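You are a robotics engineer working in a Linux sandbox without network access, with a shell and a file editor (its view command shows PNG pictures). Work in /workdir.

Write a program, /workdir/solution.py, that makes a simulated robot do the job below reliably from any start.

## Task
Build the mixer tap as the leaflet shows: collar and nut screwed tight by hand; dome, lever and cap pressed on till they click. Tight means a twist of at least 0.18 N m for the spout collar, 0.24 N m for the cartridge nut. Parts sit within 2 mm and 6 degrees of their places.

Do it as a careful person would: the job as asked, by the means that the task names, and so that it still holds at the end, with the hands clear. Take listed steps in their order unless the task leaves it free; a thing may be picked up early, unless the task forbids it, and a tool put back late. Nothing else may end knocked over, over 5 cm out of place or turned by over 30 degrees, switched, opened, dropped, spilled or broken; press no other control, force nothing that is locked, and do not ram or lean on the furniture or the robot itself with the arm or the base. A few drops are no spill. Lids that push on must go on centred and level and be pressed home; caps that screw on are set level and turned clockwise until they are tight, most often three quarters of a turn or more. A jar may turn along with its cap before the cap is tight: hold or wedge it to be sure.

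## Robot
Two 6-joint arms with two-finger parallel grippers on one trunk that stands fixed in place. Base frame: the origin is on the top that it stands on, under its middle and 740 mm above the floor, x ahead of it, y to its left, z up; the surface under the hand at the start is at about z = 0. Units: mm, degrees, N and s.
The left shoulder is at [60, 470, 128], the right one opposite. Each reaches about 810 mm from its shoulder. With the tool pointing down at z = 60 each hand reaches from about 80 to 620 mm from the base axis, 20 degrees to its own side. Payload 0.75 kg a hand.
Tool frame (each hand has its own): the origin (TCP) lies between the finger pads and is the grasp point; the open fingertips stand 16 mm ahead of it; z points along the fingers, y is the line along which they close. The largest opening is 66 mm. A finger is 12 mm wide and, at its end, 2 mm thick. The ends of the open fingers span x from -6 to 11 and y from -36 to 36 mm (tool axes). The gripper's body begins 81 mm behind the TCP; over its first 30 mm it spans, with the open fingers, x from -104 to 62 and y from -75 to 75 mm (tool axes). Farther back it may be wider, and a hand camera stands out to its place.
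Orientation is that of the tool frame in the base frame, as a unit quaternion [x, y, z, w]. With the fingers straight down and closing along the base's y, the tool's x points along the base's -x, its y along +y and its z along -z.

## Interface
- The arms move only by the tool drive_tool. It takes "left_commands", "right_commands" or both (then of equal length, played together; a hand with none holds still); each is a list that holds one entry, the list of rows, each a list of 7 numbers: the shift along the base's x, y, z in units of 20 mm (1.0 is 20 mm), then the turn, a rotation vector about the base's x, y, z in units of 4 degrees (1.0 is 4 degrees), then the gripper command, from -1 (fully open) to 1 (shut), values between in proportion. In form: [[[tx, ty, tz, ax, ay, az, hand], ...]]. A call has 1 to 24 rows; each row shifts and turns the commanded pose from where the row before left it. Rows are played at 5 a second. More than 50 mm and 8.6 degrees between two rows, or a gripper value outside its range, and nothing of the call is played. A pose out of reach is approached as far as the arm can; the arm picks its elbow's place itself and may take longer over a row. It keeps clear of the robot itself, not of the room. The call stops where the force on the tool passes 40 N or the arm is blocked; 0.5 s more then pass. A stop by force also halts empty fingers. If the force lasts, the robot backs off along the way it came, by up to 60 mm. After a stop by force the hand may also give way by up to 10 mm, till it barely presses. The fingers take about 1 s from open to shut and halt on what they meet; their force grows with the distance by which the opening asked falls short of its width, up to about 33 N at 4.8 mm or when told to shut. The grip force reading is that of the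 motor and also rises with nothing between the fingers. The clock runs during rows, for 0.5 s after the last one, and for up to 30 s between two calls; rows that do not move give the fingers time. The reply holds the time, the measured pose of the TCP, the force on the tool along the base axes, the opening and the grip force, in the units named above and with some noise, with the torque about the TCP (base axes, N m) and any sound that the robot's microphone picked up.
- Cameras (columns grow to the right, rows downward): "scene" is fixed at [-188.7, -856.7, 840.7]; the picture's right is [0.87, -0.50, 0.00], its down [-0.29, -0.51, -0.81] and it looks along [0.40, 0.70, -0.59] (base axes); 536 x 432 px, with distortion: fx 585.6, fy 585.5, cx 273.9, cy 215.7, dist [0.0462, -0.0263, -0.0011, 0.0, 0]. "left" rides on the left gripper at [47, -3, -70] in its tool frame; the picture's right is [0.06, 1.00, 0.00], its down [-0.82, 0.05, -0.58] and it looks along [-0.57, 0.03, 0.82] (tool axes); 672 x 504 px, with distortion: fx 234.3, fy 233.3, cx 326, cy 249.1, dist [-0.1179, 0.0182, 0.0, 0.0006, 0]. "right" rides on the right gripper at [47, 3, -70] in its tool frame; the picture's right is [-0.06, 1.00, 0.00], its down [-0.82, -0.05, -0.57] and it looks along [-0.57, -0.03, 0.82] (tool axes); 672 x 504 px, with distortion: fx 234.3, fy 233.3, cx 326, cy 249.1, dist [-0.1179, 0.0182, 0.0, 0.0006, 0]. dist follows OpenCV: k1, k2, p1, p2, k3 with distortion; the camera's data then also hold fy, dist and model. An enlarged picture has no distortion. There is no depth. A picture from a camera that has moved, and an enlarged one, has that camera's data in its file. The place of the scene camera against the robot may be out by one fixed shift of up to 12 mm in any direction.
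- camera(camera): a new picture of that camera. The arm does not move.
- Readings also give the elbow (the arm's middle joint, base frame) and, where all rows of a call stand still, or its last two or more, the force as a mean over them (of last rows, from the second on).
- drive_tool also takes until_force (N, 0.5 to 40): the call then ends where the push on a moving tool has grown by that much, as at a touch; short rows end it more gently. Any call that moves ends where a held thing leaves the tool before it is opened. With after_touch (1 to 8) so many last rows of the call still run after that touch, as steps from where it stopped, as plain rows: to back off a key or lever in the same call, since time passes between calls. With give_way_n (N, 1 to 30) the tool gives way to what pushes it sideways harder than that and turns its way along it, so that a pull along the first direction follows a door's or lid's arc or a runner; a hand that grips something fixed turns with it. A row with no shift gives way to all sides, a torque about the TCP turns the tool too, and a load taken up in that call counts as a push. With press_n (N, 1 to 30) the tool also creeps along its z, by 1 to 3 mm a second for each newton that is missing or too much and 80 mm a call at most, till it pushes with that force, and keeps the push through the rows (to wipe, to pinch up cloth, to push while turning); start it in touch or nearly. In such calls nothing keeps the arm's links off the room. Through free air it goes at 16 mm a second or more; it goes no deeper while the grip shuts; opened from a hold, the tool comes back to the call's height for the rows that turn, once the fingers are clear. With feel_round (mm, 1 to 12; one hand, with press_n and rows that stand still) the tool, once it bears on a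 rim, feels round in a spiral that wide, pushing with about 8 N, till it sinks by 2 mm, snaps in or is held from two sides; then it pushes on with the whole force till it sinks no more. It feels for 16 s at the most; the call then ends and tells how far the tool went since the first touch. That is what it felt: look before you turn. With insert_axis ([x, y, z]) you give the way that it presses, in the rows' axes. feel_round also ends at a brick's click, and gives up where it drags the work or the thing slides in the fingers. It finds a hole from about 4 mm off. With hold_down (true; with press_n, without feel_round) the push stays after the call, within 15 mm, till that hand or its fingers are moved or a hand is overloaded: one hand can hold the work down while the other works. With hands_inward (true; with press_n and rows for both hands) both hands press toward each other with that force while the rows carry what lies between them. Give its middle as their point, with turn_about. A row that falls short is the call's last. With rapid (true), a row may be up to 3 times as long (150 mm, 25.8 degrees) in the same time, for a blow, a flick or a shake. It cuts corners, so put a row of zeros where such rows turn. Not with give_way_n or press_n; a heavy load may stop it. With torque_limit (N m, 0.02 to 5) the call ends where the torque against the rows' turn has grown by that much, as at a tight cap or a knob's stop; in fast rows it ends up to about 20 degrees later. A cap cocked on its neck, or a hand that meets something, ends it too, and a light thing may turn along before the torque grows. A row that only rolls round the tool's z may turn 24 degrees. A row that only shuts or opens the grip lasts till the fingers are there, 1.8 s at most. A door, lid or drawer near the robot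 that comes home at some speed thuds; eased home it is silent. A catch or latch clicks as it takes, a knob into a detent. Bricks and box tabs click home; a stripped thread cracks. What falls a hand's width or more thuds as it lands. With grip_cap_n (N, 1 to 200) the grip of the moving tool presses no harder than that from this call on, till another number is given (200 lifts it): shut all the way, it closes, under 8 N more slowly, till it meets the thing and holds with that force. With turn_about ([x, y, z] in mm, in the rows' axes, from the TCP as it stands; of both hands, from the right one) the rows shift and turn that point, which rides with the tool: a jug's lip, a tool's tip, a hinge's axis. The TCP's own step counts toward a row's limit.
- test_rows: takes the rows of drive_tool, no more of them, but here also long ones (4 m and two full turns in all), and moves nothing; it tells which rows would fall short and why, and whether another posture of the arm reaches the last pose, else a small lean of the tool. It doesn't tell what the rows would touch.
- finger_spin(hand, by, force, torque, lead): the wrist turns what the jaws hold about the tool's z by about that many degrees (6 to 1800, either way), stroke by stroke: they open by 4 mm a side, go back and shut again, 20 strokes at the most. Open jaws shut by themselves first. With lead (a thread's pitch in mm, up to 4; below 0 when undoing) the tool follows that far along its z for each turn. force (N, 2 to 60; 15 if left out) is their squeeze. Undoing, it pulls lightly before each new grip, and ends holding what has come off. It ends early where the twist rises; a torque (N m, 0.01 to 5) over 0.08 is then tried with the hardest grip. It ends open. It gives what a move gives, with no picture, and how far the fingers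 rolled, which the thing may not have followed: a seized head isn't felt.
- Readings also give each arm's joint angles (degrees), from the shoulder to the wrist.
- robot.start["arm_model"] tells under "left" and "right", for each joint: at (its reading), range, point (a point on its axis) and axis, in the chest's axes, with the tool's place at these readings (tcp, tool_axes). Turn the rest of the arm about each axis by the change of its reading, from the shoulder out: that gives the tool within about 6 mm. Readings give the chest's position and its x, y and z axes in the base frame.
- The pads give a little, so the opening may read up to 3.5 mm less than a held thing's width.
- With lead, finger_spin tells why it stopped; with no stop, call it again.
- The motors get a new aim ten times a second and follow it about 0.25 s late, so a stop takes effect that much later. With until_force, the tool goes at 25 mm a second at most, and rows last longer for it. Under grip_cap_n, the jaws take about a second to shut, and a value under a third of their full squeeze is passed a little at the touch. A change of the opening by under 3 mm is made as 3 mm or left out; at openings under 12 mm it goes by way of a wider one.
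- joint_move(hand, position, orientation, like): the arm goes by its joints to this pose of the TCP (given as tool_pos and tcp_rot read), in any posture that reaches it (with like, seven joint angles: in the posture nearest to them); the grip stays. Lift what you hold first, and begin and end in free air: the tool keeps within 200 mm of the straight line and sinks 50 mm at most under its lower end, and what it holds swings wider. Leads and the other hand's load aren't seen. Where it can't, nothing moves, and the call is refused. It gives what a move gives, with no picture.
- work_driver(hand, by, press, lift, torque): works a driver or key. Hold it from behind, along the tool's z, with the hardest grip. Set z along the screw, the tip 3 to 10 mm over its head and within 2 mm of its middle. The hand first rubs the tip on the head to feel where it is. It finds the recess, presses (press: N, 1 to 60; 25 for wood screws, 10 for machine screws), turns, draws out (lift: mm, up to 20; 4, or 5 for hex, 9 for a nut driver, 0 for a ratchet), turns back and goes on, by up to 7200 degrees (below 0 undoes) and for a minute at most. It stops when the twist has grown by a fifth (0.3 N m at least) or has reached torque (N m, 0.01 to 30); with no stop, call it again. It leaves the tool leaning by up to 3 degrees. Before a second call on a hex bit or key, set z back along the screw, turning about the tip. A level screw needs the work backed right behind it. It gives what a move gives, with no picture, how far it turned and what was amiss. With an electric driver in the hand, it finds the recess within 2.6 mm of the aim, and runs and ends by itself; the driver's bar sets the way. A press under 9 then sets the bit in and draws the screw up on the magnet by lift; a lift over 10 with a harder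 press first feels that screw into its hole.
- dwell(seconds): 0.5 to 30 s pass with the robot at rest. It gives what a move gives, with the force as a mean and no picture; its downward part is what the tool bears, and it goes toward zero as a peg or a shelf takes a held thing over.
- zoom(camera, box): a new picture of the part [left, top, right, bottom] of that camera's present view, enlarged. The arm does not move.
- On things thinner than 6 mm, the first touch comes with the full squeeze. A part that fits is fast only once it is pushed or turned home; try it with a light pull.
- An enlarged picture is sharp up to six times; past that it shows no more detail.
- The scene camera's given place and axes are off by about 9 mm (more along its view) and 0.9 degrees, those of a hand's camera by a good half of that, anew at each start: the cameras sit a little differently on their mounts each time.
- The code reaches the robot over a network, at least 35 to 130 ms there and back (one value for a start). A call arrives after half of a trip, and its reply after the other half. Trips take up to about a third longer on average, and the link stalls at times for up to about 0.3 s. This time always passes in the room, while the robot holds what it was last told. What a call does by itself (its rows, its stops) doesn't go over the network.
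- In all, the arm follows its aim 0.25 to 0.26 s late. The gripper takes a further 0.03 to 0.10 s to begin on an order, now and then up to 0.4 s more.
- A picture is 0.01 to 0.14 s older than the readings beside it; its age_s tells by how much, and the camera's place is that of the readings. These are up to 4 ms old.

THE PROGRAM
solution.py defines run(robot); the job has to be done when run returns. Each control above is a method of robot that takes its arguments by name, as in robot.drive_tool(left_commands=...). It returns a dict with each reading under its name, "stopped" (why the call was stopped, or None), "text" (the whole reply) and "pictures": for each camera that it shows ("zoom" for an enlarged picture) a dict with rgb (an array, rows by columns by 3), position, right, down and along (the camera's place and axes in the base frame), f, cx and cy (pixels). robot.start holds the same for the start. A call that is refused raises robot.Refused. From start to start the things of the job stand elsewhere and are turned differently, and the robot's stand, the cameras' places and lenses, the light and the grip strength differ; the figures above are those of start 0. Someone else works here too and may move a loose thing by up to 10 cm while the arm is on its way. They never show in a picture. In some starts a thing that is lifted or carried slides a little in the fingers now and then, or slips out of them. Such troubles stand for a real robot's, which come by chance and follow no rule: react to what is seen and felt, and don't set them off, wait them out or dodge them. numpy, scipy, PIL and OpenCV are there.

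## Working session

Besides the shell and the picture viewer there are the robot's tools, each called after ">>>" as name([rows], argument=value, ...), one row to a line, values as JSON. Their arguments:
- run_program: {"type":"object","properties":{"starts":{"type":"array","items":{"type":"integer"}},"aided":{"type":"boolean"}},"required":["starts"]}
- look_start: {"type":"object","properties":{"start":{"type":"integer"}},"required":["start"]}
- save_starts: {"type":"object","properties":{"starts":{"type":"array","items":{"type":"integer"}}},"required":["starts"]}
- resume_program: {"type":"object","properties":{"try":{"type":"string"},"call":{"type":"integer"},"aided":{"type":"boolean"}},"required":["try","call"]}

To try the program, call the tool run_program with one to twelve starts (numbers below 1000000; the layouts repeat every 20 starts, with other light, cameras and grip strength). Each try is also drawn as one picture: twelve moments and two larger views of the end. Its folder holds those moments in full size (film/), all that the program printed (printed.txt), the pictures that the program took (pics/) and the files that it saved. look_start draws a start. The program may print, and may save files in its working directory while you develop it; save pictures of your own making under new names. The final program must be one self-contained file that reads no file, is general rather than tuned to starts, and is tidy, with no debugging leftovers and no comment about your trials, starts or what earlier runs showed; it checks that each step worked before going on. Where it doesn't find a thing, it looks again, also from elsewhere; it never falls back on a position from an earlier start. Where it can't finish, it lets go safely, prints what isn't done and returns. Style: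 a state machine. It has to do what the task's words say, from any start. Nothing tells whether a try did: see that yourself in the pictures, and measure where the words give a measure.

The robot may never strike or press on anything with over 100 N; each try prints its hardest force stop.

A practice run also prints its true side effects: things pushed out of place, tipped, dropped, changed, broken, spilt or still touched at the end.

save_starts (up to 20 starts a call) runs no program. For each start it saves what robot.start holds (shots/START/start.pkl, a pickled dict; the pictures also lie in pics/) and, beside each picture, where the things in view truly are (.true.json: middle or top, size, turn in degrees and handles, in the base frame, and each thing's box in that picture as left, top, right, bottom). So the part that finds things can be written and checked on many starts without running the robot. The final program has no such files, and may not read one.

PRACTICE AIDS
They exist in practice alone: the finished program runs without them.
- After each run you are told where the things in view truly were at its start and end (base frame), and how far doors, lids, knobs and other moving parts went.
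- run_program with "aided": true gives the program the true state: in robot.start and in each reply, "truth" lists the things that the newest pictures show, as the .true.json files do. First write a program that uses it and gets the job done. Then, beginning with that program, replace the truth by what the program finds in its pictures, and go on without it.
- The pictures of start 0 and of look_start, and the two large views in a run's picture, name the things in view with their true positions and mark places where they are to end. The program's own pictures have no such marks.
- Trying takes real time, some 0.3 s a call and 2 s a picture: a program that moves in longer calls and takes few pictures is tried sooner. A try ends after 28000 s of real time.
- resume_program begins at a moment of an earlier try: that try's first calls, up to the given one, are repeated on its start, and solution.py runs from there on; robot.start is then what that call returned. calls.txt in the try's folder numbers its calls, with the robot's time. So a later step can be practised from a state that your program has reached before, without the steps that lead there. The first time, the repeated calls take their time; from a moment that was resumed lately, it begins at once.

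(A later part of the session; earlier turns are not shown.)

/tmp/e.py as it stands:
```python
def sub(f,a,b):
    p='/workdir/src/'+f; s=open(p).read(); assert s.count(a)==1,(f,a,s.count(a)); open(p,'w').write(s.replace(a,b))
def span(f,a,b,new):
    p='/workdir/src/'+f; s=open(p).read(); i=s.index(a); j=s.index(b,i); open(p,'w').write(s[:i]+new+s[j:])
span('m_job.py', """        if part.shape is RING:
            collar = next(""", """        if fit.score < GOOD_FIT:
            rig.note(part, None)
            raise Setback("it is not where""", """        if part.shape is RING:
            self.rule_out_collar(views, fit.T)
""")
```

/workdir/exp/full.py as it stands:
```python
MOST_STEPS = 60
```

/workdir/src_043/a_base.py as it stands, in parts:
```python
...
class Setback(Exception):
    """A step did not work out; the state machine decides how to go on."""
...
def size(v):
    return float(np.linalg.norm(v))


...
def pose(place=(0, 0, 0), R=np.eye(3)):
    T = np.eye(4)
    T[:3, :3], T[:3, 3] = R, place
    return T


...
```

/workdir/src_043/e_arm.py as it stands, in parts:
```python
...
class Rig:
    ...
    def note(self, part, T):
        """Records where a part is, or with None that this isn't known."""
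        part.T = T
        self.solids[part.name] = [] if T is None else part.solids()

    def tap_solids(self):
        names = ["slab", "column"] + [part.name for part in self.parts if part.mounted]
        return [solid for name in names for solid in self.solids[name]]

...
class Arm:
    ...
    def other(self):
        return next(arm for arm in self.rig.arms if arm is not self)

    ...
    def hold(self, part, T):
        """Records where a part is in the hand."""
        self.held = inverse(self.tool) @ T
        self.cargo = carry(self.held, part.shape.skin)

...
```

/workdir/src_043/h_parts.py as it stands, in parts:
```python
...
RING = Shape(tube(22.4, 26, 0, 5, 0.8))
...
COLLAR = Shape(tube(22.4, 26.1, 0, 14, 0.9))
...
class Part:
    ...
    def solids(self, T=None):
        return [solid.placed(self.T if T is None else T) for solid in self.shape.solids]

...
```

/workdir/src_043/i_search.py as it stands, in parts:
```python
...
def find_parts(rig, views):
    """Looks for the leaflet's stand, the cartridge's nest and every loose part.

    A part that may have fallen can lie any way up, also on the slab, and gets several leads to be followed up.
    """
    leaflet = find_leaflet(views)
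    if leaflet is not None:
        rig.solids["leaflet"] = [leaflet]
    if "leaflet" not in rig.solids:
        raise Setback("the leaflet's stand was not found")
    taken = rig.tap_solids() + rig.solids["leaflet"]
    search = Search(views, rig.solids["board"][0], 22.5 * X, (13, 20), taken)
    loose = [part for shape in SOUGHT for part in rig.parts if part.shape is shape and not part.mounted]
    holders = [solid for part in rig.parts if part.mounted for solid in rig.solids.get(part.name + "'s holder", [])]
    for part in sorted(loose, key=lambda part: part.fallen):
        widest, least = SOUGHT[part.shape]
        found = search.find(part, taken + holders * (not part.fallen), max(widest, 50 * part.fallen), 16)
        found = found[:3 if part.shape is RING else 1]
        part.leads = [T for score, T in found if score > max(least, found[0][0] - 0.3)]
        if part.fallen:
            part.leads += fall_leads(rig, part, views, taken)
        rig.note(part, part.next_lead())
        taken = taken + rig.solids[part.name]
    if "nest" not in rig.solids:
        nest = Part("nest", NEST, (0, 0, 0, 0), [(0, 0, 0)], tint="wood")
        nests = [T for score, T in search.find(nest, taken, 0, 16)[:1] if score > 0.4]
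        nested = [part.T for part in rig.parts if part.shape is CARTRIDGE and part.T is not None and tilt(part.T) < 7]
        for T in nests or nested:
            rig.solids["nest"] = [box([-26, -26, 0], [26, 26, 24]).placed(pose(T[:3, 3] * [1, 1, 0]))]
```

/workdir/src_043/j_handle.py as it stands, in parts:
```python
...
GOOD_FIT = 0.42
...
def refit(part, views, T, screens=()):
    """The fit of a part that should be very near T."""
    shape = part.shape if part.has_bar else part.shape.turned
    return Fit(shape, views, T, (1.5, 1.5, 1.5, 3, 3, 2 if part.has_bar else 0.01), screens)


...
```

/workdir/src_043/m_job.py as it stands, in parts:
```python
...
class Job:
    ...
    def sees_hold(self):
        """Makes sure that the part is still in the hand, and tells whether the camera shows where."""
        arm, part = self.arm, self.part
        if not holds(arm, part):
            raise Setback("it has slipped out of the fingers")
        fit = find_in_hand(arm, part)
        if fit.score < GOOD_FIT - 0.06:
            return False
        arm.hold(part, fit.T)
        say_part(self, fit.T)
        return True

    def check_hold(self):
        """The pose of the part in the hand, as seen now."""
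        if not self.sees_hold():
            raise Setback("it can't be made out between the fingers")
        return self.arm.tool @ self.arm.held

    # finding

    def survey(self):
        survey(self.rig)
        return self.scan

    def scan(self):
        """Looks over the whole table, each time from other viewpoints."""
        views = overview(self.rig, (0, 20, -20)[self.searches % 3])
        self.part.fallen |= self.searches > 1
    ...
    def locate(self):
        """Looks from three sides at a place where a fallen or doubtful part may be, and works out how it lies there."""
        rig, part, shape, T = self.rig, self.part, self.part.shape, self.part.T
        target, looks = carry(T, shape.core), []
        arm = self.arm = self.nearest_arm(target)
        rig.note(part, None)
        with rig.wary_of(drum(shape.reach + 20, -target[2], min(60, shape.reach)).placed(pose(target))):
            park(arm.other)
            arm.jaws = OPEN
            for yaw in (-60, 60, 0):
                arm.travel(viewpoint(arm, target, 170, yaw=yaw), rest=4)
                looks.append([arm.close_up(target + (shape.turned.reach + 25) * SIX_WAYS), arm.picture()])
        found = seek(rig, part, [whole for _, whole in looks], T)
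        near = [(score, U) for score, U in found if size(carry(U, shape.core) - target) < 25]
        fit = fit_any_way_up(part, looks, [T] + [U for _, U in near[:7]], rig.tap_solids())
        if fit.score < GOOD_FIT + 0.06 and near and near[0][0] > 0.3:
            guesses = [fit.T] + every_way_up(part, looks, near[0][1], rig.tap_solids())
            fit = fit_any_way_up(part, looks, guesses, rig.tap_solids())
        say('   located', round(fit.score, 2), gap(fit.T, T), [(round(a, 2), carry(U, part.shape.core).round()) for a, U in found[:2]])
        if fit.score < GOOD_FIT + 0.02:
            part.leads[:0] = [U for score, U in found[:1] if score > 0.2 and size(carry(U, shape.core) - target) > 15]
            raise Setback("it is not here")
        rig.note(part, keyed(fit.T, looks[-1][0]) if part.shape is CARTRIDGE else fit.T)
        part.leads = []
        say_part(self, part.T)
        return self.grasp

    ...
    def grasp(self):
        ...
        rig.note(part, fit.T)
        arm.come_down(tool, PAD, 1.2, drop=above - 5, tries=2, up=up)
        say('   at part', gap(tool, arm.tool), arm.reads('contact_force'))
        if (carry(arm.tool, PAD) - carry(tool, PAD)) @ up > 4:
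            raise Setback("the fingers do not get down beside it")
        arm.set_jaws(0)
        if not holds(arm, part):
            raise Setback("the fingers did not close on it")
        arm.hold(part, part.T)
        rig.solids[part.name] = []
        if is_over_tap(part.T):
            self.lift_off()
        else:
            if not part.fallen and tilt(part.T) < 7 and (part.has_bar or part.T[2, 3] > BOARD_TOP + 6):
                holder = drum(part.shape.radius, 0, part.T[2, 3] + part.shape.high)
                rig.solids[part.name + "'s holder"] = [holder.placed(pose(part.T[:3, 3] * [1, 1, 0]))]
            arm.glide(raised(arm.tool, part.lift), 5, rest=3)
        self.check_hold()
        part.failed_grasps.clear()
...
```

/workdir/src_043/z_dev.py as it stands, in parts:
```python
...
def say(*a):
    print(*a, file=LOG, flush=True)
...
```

```bash
cd /workdir; cat > t73.py <<'E'
import sys,glob,re,numpy as np
name=sys.argv[1]
for pre in sys.argv[2:]:
  for f in sorted(glob.glob(f'runs/{pre}*/log.txt')):
    on=None; out=[]; yaws=[]
    for l in open(f):
        if l.startswith('STATE screw') and l.split()[2]==name: on=1; rows=[]
        elif l.startswith('STATE') and on:
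            print(f[5:-8],' '.join(rows)); on=None
        elif on and 'closed' in l: rows.append('|')
        elif on and 'turned' in l and 'wound' in l:
            t=re.sub(r'[\[\]]',' ',l).split()
            if abs(float(t[1]))<8: rows.append(f"{float(t[3])-1000:.0f}:{100*float(t[-1]):.0f}@{float(t[6])%10:.1f}")
E
python t73.py nut 043 037_start25 037_start246| sed 's/\(| \)\+/| /g'; python t73.py collar 043_start34| sed 's/\(| \)\+/| /g'
```

```text
043_start340 | 43:-3@2.8 49:6@2.9 55:6@2.6 61:8@2.5 66:8@2.4 73:10@2.4 78:16@2.2 83:39@1.9 85:43@1.6 87:51@1.2
043_start341 | 50:-4@4.2 56:10@4.1 62:7@4.0 68:6@3.7 74:3@3.4 80:9@2.8 85:22@2.6 87:30@2.5 89:40@2.2 91:44@2.0 93:45@1.8 95:52@1.7
043_start342 | 43:1@1.3 49:3@1.2 55:4@1.0 61:4@1.1 67:3@1.0 73:2@0.9 79:12@0.6 84:24@9.6 87:28@8.9 88:34@8.8 91:34@8.8 93:41@8.8 95:54@8.9
043_start343 | 42:-7@2.2 48:9@2.0 54:6@2.0 60:2@1.8 66:4@1.7 72:3@1.6 78:7@1.1 83:23@0.7 85:15@0.0 91:35@8.8 93:43@8.8 95:59@8.9
043_start344 | 49:2@2.2 54:5@2.2 60:3@2.2 66:6@2.1 72:15@1.8 78:17@1.6 83:24@1.2 85:33@1.0 87:43@0.7 89:47@0.4 91:55@0.2
043_start345 | 45:3@2.8 51:5@2.7 57:3@2.6 63:4@2.3 70:4@2.1 75:4@2.2 80:16@2.1 85:35@1.7 87:41@1.5 90:39@1.2 91:50@0.9
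043_start347 | 44:-2@2.9 51:9@2.9 56:11@2.8 63:8@2.7 69:8@2.5 75:6@2.3 80:5@2.3 86:11@2.3 91:24@2.1 93:35@1.8 95:41@1.6 97:38@1.1 100:37@0.5 103:25@9.7 106:20@9.1 111:34@8.8 113:59@8.8
043_start348 | 44:-1@1.2 49:8@0.8 55:10@0.6 61:8@9.7 68:6@9.7 73:6@9.7 79:8@9.5 84:22@9.2 86:32@9.2 88:50@9.2
043_start349 | 41:-8@1.4 47:6@1.2 53:2@1.1 59:10@0.9 65:7@0.8 71:8@0.8 77:8@0.5 83:10@0.3 88:35@0.0 89:45@9.9 91:46@9.8 93:59@9.7
043_start351 | 41:-9@1.6 47:8@1.4 53:6@1.5 59:8@1.4 65:6@1.2 71:9@1.1 76:16@0.7 82:32@0.4 83:41@0.3 85:37@10.0 87:51@9.9
043_start357 | 45:-6@1.6 51:2@1.5 57:2@1.3 63:6@1.2 70:7@1.1 76:5@1.0 81:11@0.5 86:28@0.4 88:32@0.3 90:33@0.0 92:43@9.8 94:52@9.6
037_start250 | 43:-8@2.0 50:2@1.9 56:6@1.9 61:7@1.7 68:6@1.6 74:11@1.6 79:18@1.6 84:31@1.1 86:27@0.6 89:24@9.7 92:19@9.2 97:53@9.2 99:63@9.2
037_start251 | 44:-7@1.0 50:9@0.9 56:5@0.4 62:5@0.3 68:7@0.2 74:11@9.9 79:16@9.6 84:38@8.9 87:33@8.8 89:29@8.8 91:32@8.8 94:32@8.9 96:48@9.0
037_start246 | 42:-4@2.1 49:6@2.0 54:8@1.9 60:5@1.8 66:7@1.8 72:10@1.7 78:18@1.8 83:26@0.5 86:22@9.5 88:30@9.1 90:26@9.0 92:27@9.1 94:41@9.2 96:51@9.2
043_start340 | 43:-1@8.1 48:6@8.1 54:15@7.9 60:24@7.7 62:24@7.6 65:29@7.5 66:29@7.6 69:35@7.5 71:39@7.6 73:31@7.6 75:36@7.5 77:52@7.4
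043_start341 | 46:6@7.7 52:8@7.7 58:16@7.7 64:24@7.4 66:26@7.5 68:31@7.3 70:32@7.5 72:30@7.4 75:38@7.4 77:35@7.4 79:35@7.4 80:60@7.2
043_start342 | 42:0@8.7 48:9@8.5 54:14@8.4 59:24@8.2 62:19@8.2 68:29@8.2 70:33@8.2 72:34@8.1 74:36@7.8 76:32@7.7 78:39@7.7 80:50@7.1
043_start343 | 39:-4@8.6 45:8@8.6 51:10@8.3 57:13@8.3 62:19@8.3 68:23@8.3 70:32@8.2 72:28@8.1 74:32@7.4 76:29@7.2 79:19@6.3 85:36@5.4 87:39@5.4 89:48@5.2
043_start344 | 46:3@8.1 52:9@8.4 57:21@8.3 63:23@7.8 65:25@7.7 67:28@7.8 70:33@7.6 72:34@7.6 74:35@7.5 77:35@7.5 78:27@7.4 80:39@7.0 83:35@5.8 86:27@5.0 88:29@4.3 91:28@4.0 92:59@4.0 94:82@4.2
043_start345 | 44:1@8.5 51:5@8.3 56:11@8.2 62:16@8.0 67:25@7.6 69:25@7.6 72:24@7.6 74:27@7.5 76:32@7.4 78:34@7.4 81:32@7.2 83:37@7.1 84:41@7.1 86:60@6.7
043_start347 | 41:-12@0.4 47:9@0.3 53:14@0.2 59:21@0.1 64:21@9.8 71:27@9.1 73:28@9.1 75:29@8.8 77:31@8.9 79:32@8.5 81:36@8.4 84:30@8.2 86:42@8.1 86:60@8.1
043_start348 | 43:-2@7.5 49:9@7.7 55:8@7.1 60:17@6.9 66:23@6.6 68:25@6.5 71:22@6.7 73:26@6.7 75:26@6.1 77:26@6.0 79:32@6.2 81:34@6.1 84:40@5.7 86:34@5.7 87:47@5.5 89:67@5.0
043_start349 | 42:10@8.0 48:9@7.9 53:16@7.9 59:24@7.8 61:28@7.7 63:27@7.6 66:33@7.6 68:35@7.4 70:38@7.4 71:37@7.4 74:34@7.1 76:45@7.2 79:38@5.4 81:43@4.1 84:41@3.8
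```

```bash
cd /workdir; export OMP_NUM_THREADS=1 OPENBLAS_NUM_THREADS=1; cat ed.py - > /tmp/e.py <<'E'
span('m_job.py', """        if part.shape is RING:
            collar = next(""", """        if fit.score < GOOD_FIT:
            rig.note(part, None)
            raise Setback("it is not where""", """        if part.shape is RING:
            self.rule_out_collar(views, fit.T)
""")
sub('m_job.py', """    # finding
""", """    def rule_out_collar(self, closes, T):
        \"\"\"The collar's rim looks like a ring: makes sure that the ring seen at T is not that.\"\"\"
        rig, ring = self.rig, self.part
        collar = next(other for other in rig.parts if other.shape is COLLAR)
        guesses = (ring, T), (collar, T), (collar, T @ pose((RING.high - COLLAR.high) * Z))
        fits = [[refit(part, [view], guess, rig.tap_solids()) for view in closes] for part, guess in guesses]
        scores = [np.mean([fit.score for fit in row]) for row in fits]
        say('   ring, collar', np.array(scores))
        if max(scores[1:]) > max(scores[0], GOOD_FIT):
            if collar.T is not None and size(collar.T[:3, 3] - T[:3, 3]) > 30:
                ring.leads.append(collar.T)
            rig.note(ring, None)
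            rig.note(collar, fits[np.argmax(scores)][-1].T)
            raise Setback("this one is the collar")

    # finding
""")
sub('m_job.py', """        if fit.score < GOOD_FIT + 0.02:
            part.leads[:0]""", """        if shape is RING:
            self.rule_out_collar([close for close, _ in looks], fit.T)
        if fit.score < GOOD_FIT + 0.02:
            part.leads[:0]""")
sub('m_job.py', """        part.leads = []
        say_part""", """        say_part""")
sub('m_job.py', """        arm.hold(part, part.T)
        rig.solids[part.name] = []
""", """        arm.hold(part, part.T)
        rig.solids[part.name], part.leads = [], []
""")
sub('i_search.py', """for part in rig.parts if part.mounted for solid in rig.solids.get(part.name + "'s holder", [])]""", """for part in rig.parts for solid in rig.solids.get(part.name + "'s holder", [])]""")
E
python /tmp/e.py; ./build.sh exp/full.py; grep -n "STATE\|SETBACK\|sink\|wiggle\|hover\|down\|part \[" runs/043_start345/log.txt | sed -n '/insert cartridge/,/choose cartridge/p' | cut -c1-150 | head -90
```

```text
311:STATE insert cartridge right call 382 t 761.5 real 1064
314:   hover [ -1.23  -0.43 160.24] [-3.1 -1.7  0.4]
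315:        sink [ -0.53  -0.31 158.01] 1.4 [-0.8 -1.5  0.5]
316:        sink [  0.43   0.06 154.06] 0.4 [-2.8 -1.3 -0.2]
317:        sink [  0.49   0.15 151.44] 0.8 [-2.2 -1.9  0.3]
320:   part [  0.53   1.09 151.94] tilt 0.6 yaw 86.0 truth d [ 0.2 -1.8 -0.4] tilt 1 yaw 118.0 open 22.7
321:        sink [  0.78   0.27 206.92] 3.0 [ 0.  -0.1  1.1]
322:        sink [  0.41  -0.07 199.04] 3.1 [0.1 0.9 0.2]
323:        sink [  1.18   0.33 190.39] 2.5 [-0.8 -0.8  0.7]
324:        sink [  1.02   0.36 184.08] 3.1 [-0.1  0.6  2. ]
325:        sink [  0.76   0.08 181.96] 4.8 [0.5 2.1 1.8]
326:        sink [  0.67  -0.16 182.08] 7.9 [0.8 1.  5. ]
327:        sink [  0.71  -0.19 182.11] 10.9 [1.1 1.1 6.5]
328:        wiggle [  0.64  -0.45 182.13] [-0.8 -1.7  9. ]
329:        wiggle [  0.69  -0.42 182.24] [ 0.6 -1.1  8.4]
330:   down [  0.98   1.59 122.28] 1.9 [ 0.6 -1.1  8.4]
331:SETBACK cartridge insert it does not go down 
332:STATE recover cartridge right call 399 t 782.2 real 1103
335:   part [ -2.7   -1.26 174.99] tilt 1.5 yaw 85.6 truth d [-0.3  0.2  0.5] tilt 3 yaw 117.0 open 22.7
336:STATE bring cartridge right call 401 t 787.4 real 1113
342:   part [ -5.15   1.86 176.66] tilt 0.4 yaw 86.4 truth d [ 1.9 -2.9 -0.2] tilt 1 yaw 118.0 open 22.7
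343:STATE insert cartridge right call 404 t 789.3 real 1117
347:   hover [ -1.04  -0.17 162.26] [-1.5 -1.3  0.1]
348:        sink [ -0.4   -0.22 159.23] 1.6 [-2.4 -0.8  2.8]
349:        sink [ -0.83   1.36 157.63] 3.1 [-1.1  0.6  3.4]
350:        sink [ -1.32   1.31 157.77] 6.3 [1.7 4.2 2.9]
351:        sink [ -1.34  -0.37 150.74] 2.2 [1.  2.8 1.8]
354:   part [ -1.51   2.71 150.53] tilt 3.6 yaw 86.2 truth d [ 1.9 -3.1  0. ] tilt 4 yaw 116.0 open 22.3
355:        sink [ -1.86  -0.88 202.71] 0.3 [0.2 2.3 2.2]
356:        sink [ -1.43  -0.25 198.54] 4.1 [-4.3 -0.5  4.8]
357:        sink [ -1.72   0.93 188.68] 2.3 [-1.1  1.3  4.9]
358:        sink [ -1.4    1.21 180.96] 0.6 [-5.   0.6  5.9]
359:        sink [ -1.39   1.19 180.95] 3.6 [-7.7 -3.6  9. ]
360:        sink [ -1.43   1.12 181.  ] 6.7 [-5.9 -0.1 11.2]
361:        wiggle [ -1.4    1.11 181.25] [-5.5 -1.4  8.6]
362:        wiggle [ -1.21   1.09 181.39] [-4.5  0.9  9.4]
363:   down [ -0.94   5.77 121.57] 4.5 [-4.5  0.9  9.4]
364:SETBACK cartridge insert it does not go down 
365:STATE recover cartridge right call 422 t 811.3 real 1160
368:   part [ -2.5   -0.85 174.57] tilt 3.9 yaw 86.8 truth d [ 1.9 -2.4  0. ] tilt 5 yaw 113.0 open 22.3
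369:STATE bring cartridge right call 424 t 816.5 real 1171
375:   part [ -3.35  -0.66 174.02] tilt 1.9 yaw 86.0 truth d [ 2.2 -1.1  0.5] tilt 2 yaw 112.0 open 22.3
376:STATE insert cartridge right call 427 t 818.6 real 1175
382:   hover [  0.14  -0.64 161.13] [ 0.4 -0.2  0.8]
383:        sink [  0.9   -0.48 158.09] 1.0 [ 0.4 -0.5  1.8]
384:        sink [  0.94  -0.32 158.12] 4.1 [ 0.7 -0.2  4.2]
385:        wiggle [ -1.96   0.85 155.03] [0.7 1.3 0.4]
386:        sink [ -1.76   0.6  152.  ] 4.0 [-1.3  1.1  1.2]
389:   part [ -1.91   1.01 152.75] tilt 0.5 yaw 86.1 truth d [ 2.3 -2.3 -0.2] tilt 0 yaw 112.0 open 22.3
390:        sink [ -2.02   1.67 204.33] 0 [0.  0.8 0.8]
391:        sink [ -2.46   1.74 195.77] 0 [-0.8  1.4  1.4]
392:        sink [ -2.1    1.29 188.13] 0.4 [-0.9  1.8  1.3]
393:        sink [ -2.32   1.19 182.57] 0.6 [-1.4  3.9  1.1]
394:        sink [ -2.21   1.25 179.63] 0.7 [-2.6  3.   1.9]
395:        sink [ -2.22   1.01 179.17] 3.2 [-5.1  1.   6.7]
396:        sink [ -2.32   0.96 179.37] 6.4 [-5.4  0.6  8.3]
397:   down [ -1.95   1.39 119.37] 0.5 [-5.4  0.6  8.3]
398:STATE inspect cartridge right call 449 t 844.6 real 1217
402:   part [ -1.24   0.02 117.26] tilt 1.1 yaw 87.4 truth d [ 2.1 -1.   0.2] tilt 2 yaw 113.0 open 65.5
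403:STATE fasten cartridge right call 453 t 848.6 real 1223
404:STATE key cartridge right call 453 t 848.6 real 1223
431:STATE inspect cartridge right call 484 t 907.2 real 1323
435:   part [  0.3   -0.06 114.25] tilt 0.3 yaw -113.9 truth d [-0.5  1.2 -0.7] tilt 0 yaw -89.0 open 65.9
436:STATE choose cartridge right call 488 t 911.8 real 1330
```

```bash
cd /workdir; cat src/e_arm.py
```

```text
# ---------------------------------------------------------------- one arm

ROW_UNITS = np.array([20.0, 20.0, 20.0, 4.0, 4.0, 4.0])
STIFFNESS = np.array([1.07, 4.5, 5.4, 1.0, 1.8, 0.2])       # N m a degree
DROOP = np.array([0.0, 0.217, 0.25, 1.0, 1.54, 0.0])        # degrees for each N m of the arm's own weight
FRICTION = np.array([0.18, 0.62, 0.30, 0.08, 0.20, 0.17])   # degrees that a moving joint trails by
SAG = np.array([0.0, -0.1, 0.17, 0.0, 0.0, 0.0])            # degrees beyond what the arm's weight explains
PAD = np.array([3.3, 0.0, 12.0])                            # the middle of the grip, in the tool's frame
DETOURS = [(14, (0, 0)), (6, (0, 0)), (6, (5, 0)), (6, (-5, 0)), (6, (0, 5)), (6, (0, -5)), (1.5, (0, 0))]
WORK_PLACE = np.array([370.0, -30.0, 0.0])                  # in the base frame: where to look first


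class Rig:
    """The robot with its newest readings, and the things round it."""

    def __init__(self, robot):
        self.robot, self.start, self.reading = robot, robot.start, robot.start
        self.parts = leaflet_parts()
        self.slab = Slab()
        self.snaps = 0
        self.solids = {"table": [box([-900, -900, -100], [900, 900, 0])]}
        self.arms = [Arm(self, "left"), Arm(self, "right")]

    def call(self, name, **arguments):
        try:
            reply = getattr(self.robot, name)(**arguments)
        except self.robot.Refused as refusal:
            raise Setback(f"{name} was refused: {refusal}")
        if "left_tool_pos" in reply:
            self.reading = reply
        self.snaps += "snap" in reply["text"]
        return reply

    def note(self, part, T):
        """Records where a part is, or with None that this isn't known."""
        part.T = T
        self.solids[part.name] = [] if T is None else part.solids()

    def tap_solids(self):
        names = ["slab", "column"] + [part.name for part in self.parts if part.mounted]
        return [solid for name in names for solid in self.solids[name]]

    def tap_moved(self, change):
        """Keeps the frame on the tap: change takes the old coordinates to the new ones."""
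        fixed = {"slab", "column"} | {part.name for part in self.parts if part.mounted}
        for arm in self.arms:
            arm.base = change @ arm.base
        for name in set(self.solids) - fixed:
            self.solids[name] = [solid.placed(change) for solid in self.solids[name]]
        for part in self.parts:
            if part.T is not None and not part.mounted:
                part.T = change @ part.T

    @contextmanager
    def wary_of(self, *solids):
        """Keeps the hands for a while out of room where there may be things that have not been seen."""
        self.solids["unseen"] = list(solids)
        try:
            yield
        finally:
            del self.solids["unseen"]

    def obstacles(self, skip=()):
        return [solid for name, solids in self.solids.items() if name not in skip for solid in solids]


def eased(count):
    """Shares of a way, one a row, that start and end gently."""
    return (1 - np.cos(np.linspace(0, np.pi, max(2, int(np.ceil(1.4 * count)) + 1) + 1)[1:])) / 2


class Arm:
    """Moves a hand to true poses: it knows the errors of its readings, and how its joints give."""

    def __init__(self, rig, hand):
        self.rig, self.hand, self.chain = rig, hand, Chain(rig.start, hand)
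        self.given_mount = inverse(self.chain.tool(self.q)) @ camera_pose(rig.start["pictures"][hand])
        self.mount, self.offsets, self.base = self.given_mount, np.zeros(6), pose(-WORK_PLACE)
        self.sightings, self.white = [], 0.0
        self.aim, self.sure_of_aim = self.chain.tool(self.q), False
        self.way, self.bias = np.zeros(6), np.zeros(3)
        self.jaws = OPEN
        self.cargo = np.zeros((0, 3))
        self.held = None

    # what the arm knows of itself

    def reads(self, name):
        return np.array(self.rig.reading[f"{self.hand}_{name}"], float)

    @property
    def other(self):
        return next(arm for arm in self.rig.arms if arm is not self)

    @property
    def q(self):
        q = self.reads("joint angles")[JOINTS]
        T, slopes = self.chain.slopes(q)
        return q + solve(slopes[:3], self.reads("tool_pos") - T[:3, 3], 3.0)

    @property
    def tool(self):
        return self.tool_at(self.q)

    @property
    def force(self):
        return self.base[:3, :3] @ self.reads("contact_force")

    @property
    def shoulder(self):
        return carry(self.base, self.chain.points[1])

    def tool_at(self, q):
        return self.base @ self.chain.tool(q + self.offsets)

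    def slopes(self, q, point=np.zeros(3)):
        slopes = self.chain.slopes(q + self.offsets, point)[1]
        return np.vstack([self.base[:3, :3] @ slopes[:3], self.base[:3, :3] @ slopes[3:]])

    def posture(self, T, near=None):
        """The joint angles for a true pose; None unless the arm reaches it with ease."""
        T = inverse(self.base) @ T
        slack = 0 if near is None else 7
        if not 220 < self.chain.stretch(T) < REACH - 2 + slack:
            return None
        if near is None:
            near = np.array([-heading(T[:3, 3] - 200 * T[:3, 2] - self.chain.points[1]), 15, 80, 0, 60, 0])
        q = self.chain.joints(T, near + self.offsets)
        if q is None:
            return None
        q = wrap(q + [0, 0, 0, 180, -2 * q[4], 180] if q[4] < 0 else q) - self.offsets
        inside = (q > self.chain.limits[:, 0] + 6).all() and (q < self.chain.limits[:, 1] - 6).all()
        at_ease = q[4] > 18 - slack and abs(q[3]) < 115 + slack and self.stretch(q) < REACH + 5 + slack
        return q if inside and at_ease else None

    def stretch(self, q):
        return np.inf if q is None else self.chain.stretch(self.chain.tool(q))

    def calibrate(self):
        """Fits the joints' offsets, the arm's stand and the camera's mount to the slab's sightings."""
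        def parts(x):
            return x[:6], moved(pose(-WORK_PLACE), x[6:12]), moved(self.given_mount, x[12:])

        def misses(x):
            offsets, base, mount = parts(x)
            errors = [base @ self.chain.tool(q + offsets) @ mount @ inverse(seen) for q, seen in self.sightings]
            return np.ravel([np.r_[carry(E, SLAB_TOP * Z) - SLAB_TOP * Z, 4 * rotvec(E[:3, :3])] for E in errors]) / 0.2

        spread = np.array([2, 2, 2, 3, 3, 3, 200, 200, 5, 0.5, 0.5, 30, 8, 8, 8, 0.5, 0.5, 0.5])
        x = descend(misses, 1 / spread, (np.inf, np.inf, 10, 4, 4))
        self.offsets, self.base, self.mount = parts(x)
        return np.median(np.abs(misses(x))) * 0.2

    def solids(self):
        """The room that this arm takes up."""
        T, points, _ = self.chain.frames(self.q + self.offsets)
        points = carry(self.base, points)
        hand = HAND_BODY + [box([-28, -60, -81], [32, 60, -30]), box([-15, -48, -30], [22, 48, 18])]
        return ([solid.placed(self.base @ T) for solid in hand]
                + [rod(45, points[a], points[b]) for a, b in ((0, 1), (1, 2), (2, 4))])

    def outline(self, q, opening=None):
        """Points on the hand, on what it carries and on the forearm."""
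        T, points, _ = self.chain.frames(q + self.offsets)
        forearm = points[2] + np.outer(np.linspace(0, 1, 6), points[4] - points[2])
        hand = np.vstack([hand_points(self.jaws if opening is None else opening), self.cargo])
        return carry(self.base, np.vstack([carry(T, hand)] + [forearm + 30 * d for d in (X, -X, Y, -Y, -Z)]))

    # moving

    def take_command(self):
        """Sets the commanded pose to a known one, in free air."""
        inward = unit(self.chain.points[1] - self.reads("tool_pos")) * [1, 1, 0]
        overreach = max(0, self.stretch(self.q) - REACH + 20)
        place, turn = self.reads("tool_pos") + 12 * Z + overreach * inward, self.reads("tcp_rot")
        self.sure_of_aim = True
        self.rig.call("joint_move", hand=self.hand, position=place.tolist(), orientation=turn.tolist(),
                      like=self.reads("joint angles").tolist())
        self.aim = pose(place, quaternion_matrix(turn))

    def give(self, q, point, force):
        """How far each joint yields when a point of the tool exerts a force."""
        return np.degrees(self.slopes(q, point)[:3]).T @ force / 1000 / STIFFNESS

    def command(self, q):
        """The joint angles to ask for, so that the joints come to rest at q."""
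        return q - self.chain.weight(q) * DROOP + SAG + FRICTION * self.way

    def lose_aim(self):
        """Takes the commanded pose from the readings, after a call that has changed it."""
        self.way = np.zeros(6)
        self.aim, self.sure_of_aim = self.chain.tool(self.command(self.q)), False

    def play(self, steps):
        """Plays changes of the commanded pose, one a row. After a stop that pose is only roughly known."""
        grip = 1 - 2 * self.jaws / OPEN
        rows = [[*(step / ROW_UNITS).tolist(), grip] for step in steps]
        for step in steps:
            self.aim = moved(self.aim, step)
        for first in range(0, len(rows), 24):
            reply = self.rig.call("drive_tool", **{self.hand + "_commands": [rows[first:first + 24]]})
            if reply["stopped"]:
                self.lose_aim()
                raise Stopped(f"the {self.hand} arm stopped: {reply['stopped']}")

    def send(self, commands, rest=0, wait=0):
        """Plays commanded joint angles, one a row, with still rows before and after."""
        steps, aim = [np.zeros(6)] * wait, self.aim
        for command in commands:
            step = gap(self.chain.tool(command), aim)
            pieces = int(max(size(step[:3]) / 48, size(step[3:]) / 8.4)) + 1
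            steps, aim = steps + [step / pieces] * pieces, moved(aim, step)
        self.play(steps + [np.zeros(6)] * rest)

    def nudge(self, shift, rows=2, rest=1):
        """Shifts the commanded pose without turning it, which the arm follows most closely."""
        step = np.r_[self.base[:3, :3].T @ shift, 0, 0, 0] / rows
        self.play([step] * rows + [np.zeros(6)] * rest)

    def follow(self, postures, rest=2, pushes=None, point=PAD, wait=0):
        """Goes through these joint angles, one a row, making up for sag and friction.

        pushes holds, for each row, the force with which a point of the tool is to press down.
        """
        before, commands = self.q, []
        for q, push in zip(postures, np.zeros(len(postures)) if pushes is None else pushes):
            give = self.give(q, point, -push * Z)
            self.way = np.where(np.abs(give) > 0.02, np.sign(give), self.way)
            self.way, before = np.where(np.abs(q - before) > 0.004, np.sign(q - before), self.way), q
            commands.append(self.command(q) + give)
        self.send(commands, rest, wait)

    def postures(self, poses):
        """The joint angles for each of a run of poses that begins where the tool is."""
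        found = [self.q]
        for T in poses:
            found.append(self.posture(T, found[-1]))
            if found[-1] is None:
                raise Setback(f"the {self.hand} arm can't reach along its way")
        return found[1:]

    def glide(self, goal, step=8.0, rest=2):
        """Goes straight to a pose, by about step mm a row."""
        start = self.tool
        way = gap(goal, start)
        shares = eased(max(size(way[:3]), 4 * size(way[3:])) / step)
        self.follow(self.postures(moved(start, share * way) for share in shares), rest)

    def _lifted(self, q, height):
        """A posture this much higher, drawn in toward the shoulder as far as needed."""
        T = raised(self.tool_at(q), height)
        inward = unit((self.shoulder - T[:3, 3]) * [1, 1, 0])
        postures = (self.posture(shifted(T, back * inward), q) for back in range(0, int(height) + 1, 15))
        return next((found for found in postures if found is not None), None)

    def _leg(self, a, b, step):
        """The joint angles between two postures: along a straight way if the arm can keep to one."""
        way = gap(self.tool_at(b), self.tool_at(a))
        shares = eased(max(size(way[:3]), 5 * size(way[3:]), 4 * np.abs(b - a).max()) / step)
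        plain = [a + share * (b - a) for share in shares]
        straight = [self.posture(moved(self.tool_at(a), share * way), q) for share, q in zip(shares, plain)]
        return straight if all(p is not None and np.abs(p - q).max() < 25 for p, q in zip(straight, plain)) else plain

    def route(self, goal, margin=14.0, swings=(0, 0)):
        """The legs of a way to a posture that keeps clear of everything; None if there is none.

        The way rises from its start and sinks to its end, swung aside there by swings about the shoulder.
        """
        solids, ends = self.rig.obstacles() + self.other.solids(), (self.q, goal)
        tight = np.array([[solid.distance(points).min() - 2.5 for solid in solids] for points in map(self.outline, ends)])
        places = np.array([self.tool_at(q)[:3, 3] for q in ends])

        def is_clear(a, b):
            for q in self._leg(a, b, 16):
                away = np.linalg.norm((self.tool_at(q)[:3, 3] - places)[:, :2], axis=1, keepdims=True)
                points, needs = self.outline(q), np.minimum((tight + away / 6).min(0), margin)
                if any(solid.distance(points).min() < need for solid, need in zip(solids, needs)):
                    return False
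            return True

        for level in (-np.inf, places[:, 2].max(), 130, 180, 230, 280, 330):
            corners = [self._lifted(q + swing * np.eye(6)[0], level - z) if level > z + 5 else q
                       for q, z, swing in zip(ends, places[:, 2], swings)]
            if all(corner is not None for corner in corners):
                corners = [ends[0], *corners, goal]
                legs = [(a, b) for a, b in zip(corners, corners[1:]) if a is not b]
                if all(is_clear(a, b) for a, b in legs):
                    return legs
        return None

    def travel(self, goal, step=34.0, rest=2):
        if not self.sure_of_aim:
            self.take_command()
        legs = None if goal is None else next(filter(None, (self.route(goal, *how) for how in DETOURS)), None)
        if legs is None:
            raise Setback(f"the {self.hand} arm finds no free way")
        self.follow([q for a, b in legs for q in self._leg(a, b, step)], rest)

    def come_down(self, goal, point, within, drop=12.0, tries=5, up=Z):
        """Brings a point of the tool down onto its place in shrinking steps, so that no joint turns back.

        It may miss by within along the arm, and by twice that to the side, where the arm gives easily.
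        """
        place = carry(goal, point)
        q = self.posture(goal, self.q)
        if q is None:
            raise Setback(f"the {self.hand} arm can't reach its place")
        slopes = self.slopes(q, point)
        side = unit(slopes[:3, 0] - slopes[:3, 0] @ up * up)
        side *= np.sign(np.linalg.solve(slopes, np.r_[-up, 0, 0, 0])[0] + 1e-9)
        self.glide(shifted(goal, (drop + 5) * up - 4 * side), 6, rest=0)
        self.glide(shifted(goal, (drop - 2) * up - 2.5 * side), 6, rest=1)
        load = self.force @ up
        for attempt in range(tries):
            miss = place - carry(self.tool, point)
            if attempt:
                self.nudge(miss + (drop + 12) * up - 8 * side, rest=0)
                self.nudge(-14 * up + 5.5 * side, rows=3)
                miss = place - carry(self.tool, point)
            for _ in range(7):
                if miss @ up > -0.8:
                    break
                if self.force @ up > load + 12:
                    return False
                share = 0.6 if miss @ up < -4 else 0.9
                self.nudge(miss - (1 - share) * (miss @ up * up + max(0, miss @ side) * side))
                miss = place - carry(self.tool, point)
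                say('        miss', miss, 'side', round(miss @ side, 2), self.force)
            if size(miss - miss @ up * up - miss @ side * side / 2) < within and abs(miss @ up) < 2:
                return True
        return False

    def wiggle(self, point):
        """Rolls the wrist to and fro while a point of the tool bears on something; tells whether it slid down."""
        height = carry(self.tool, point)[2]
        for angle in (3.5, 7):
            self.play([np.r_[0, 0, 0, share * angle * self.aim[:3, 2]] for share in (0.5, 0.5, -1, -0.5, -0.5, 1, 0)])
            say('        wiggle', carry(self.tool, point), self.reads('contact_force'))
            if carry(self.tool, point)[2] < height - 1:
                return True
        return False

    def feel_round(self, width):
        """Lets the hand feel round in a spiral for the way in, with a light push straight down."""
        down = self.base[:3, :3].T @ -Z
        self.rig.call("drive_tool", **{self.hand + "_commands": [[[0, 0, 0, 0, 0, 0, 1]] * 2]},
                      press_n=5, feel_round=width, insert_axis=down.tolist())
        self.lose_aim()

    def sink(self, point, goal, force=3.0, within=np.inf):
        """Lowers a point of the tool to a place, keeping it right above it, or till it bears with about that force.

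        Where it sticks more than within above the place, it is eased on with a twist.
        """
        load, lead = self.force[2], 0.0
        while lead < 30:
            miss = goal - carry(self.tool, point)
            if miss[2] > -0.8:
                break
            step, aside = np.clip(-miss[2] / 2, 3.0, 8.0), miss * [1, 1, 0]
            self.nudge(0.7 * aside * (size(aside) > 1) - step * Z)
            left, push = carry(self.tool, point)[2] - goal[2], self.force[2] - load
            gain = -miss[2] - left
            lead = max(0, lead + step - gain)
            say('        sink', carry(self.tool, point), round(lead, 1), self.reads('contact_force'))
            if lead > 4 and push > (force if gain < 0.7 else 2 * force + 1) and (left < within or not self.wiggle(point)):
                break

    def hold(self, part, T):
        """Records where a part is in the hand."""
        self.held = inverse(self.tool) @ T
        self.cargo = carry(self.held, part.shape.skin)

    def let_go(self, opening):
        self.held, self.cargo = None, np.zeros((0, 3))
        self.set_jaws(opening)

    def set_jaws(self, opening, rest=2):
        self.jaws = opening
        self.send([], rest)

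    # seeing

    def _view(self, picture):
        q = self.chain.joints(camera_pose(picture) @ inverse(self.given_mount), self.q)
        view = View(picture, self.tool_at(q) @ self.mount)
        view.q, view.arm, view.screens = q, self, self.other.solids()
        view.free = clear_of_fingers(view, self.tool_at(q), float(self.reads("opening")), 1.0)
        return view

    def picture(self):
        return self._view(self.rig.call("camera", camera=self.hand)["pictures"][self.hand])

    def close_up(self, points):
        """An enlarged picture of these points."""
        lens = View(self.rig.start["pictures"][self.hand], self.tool @ self.mount)
        pixels, full = lens.pixels(points), np.array(lens.free.shape[::-1])
        extent = full * np.clip(((pixels.max(0) - pixels.min(0)) / full).max(), 1 / 6, 1)
        corner = np.clip((pixels.max(0) + pixels.min(0) - extent) / 2, 0, full - extent)
        frame = np.r_[corner, corner + extent].astype(int).tolist()
        return self._view(self.rig.call("zoom", camera=self.hand, box=frame)["pictures"]["zoom"])

    def facing(self, target, distance, yaw, lean, roll=0.0, aside=12.0):
        """The tool's pose that has a target in clear view, just past the fingertips."""
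        R = hand_axes(yaw, lean) @ rot(roll * Z)
        return pose(target - R @ (self.mount[:3, 3] + distance * rot(-aside * Y) @ Z), R)
```

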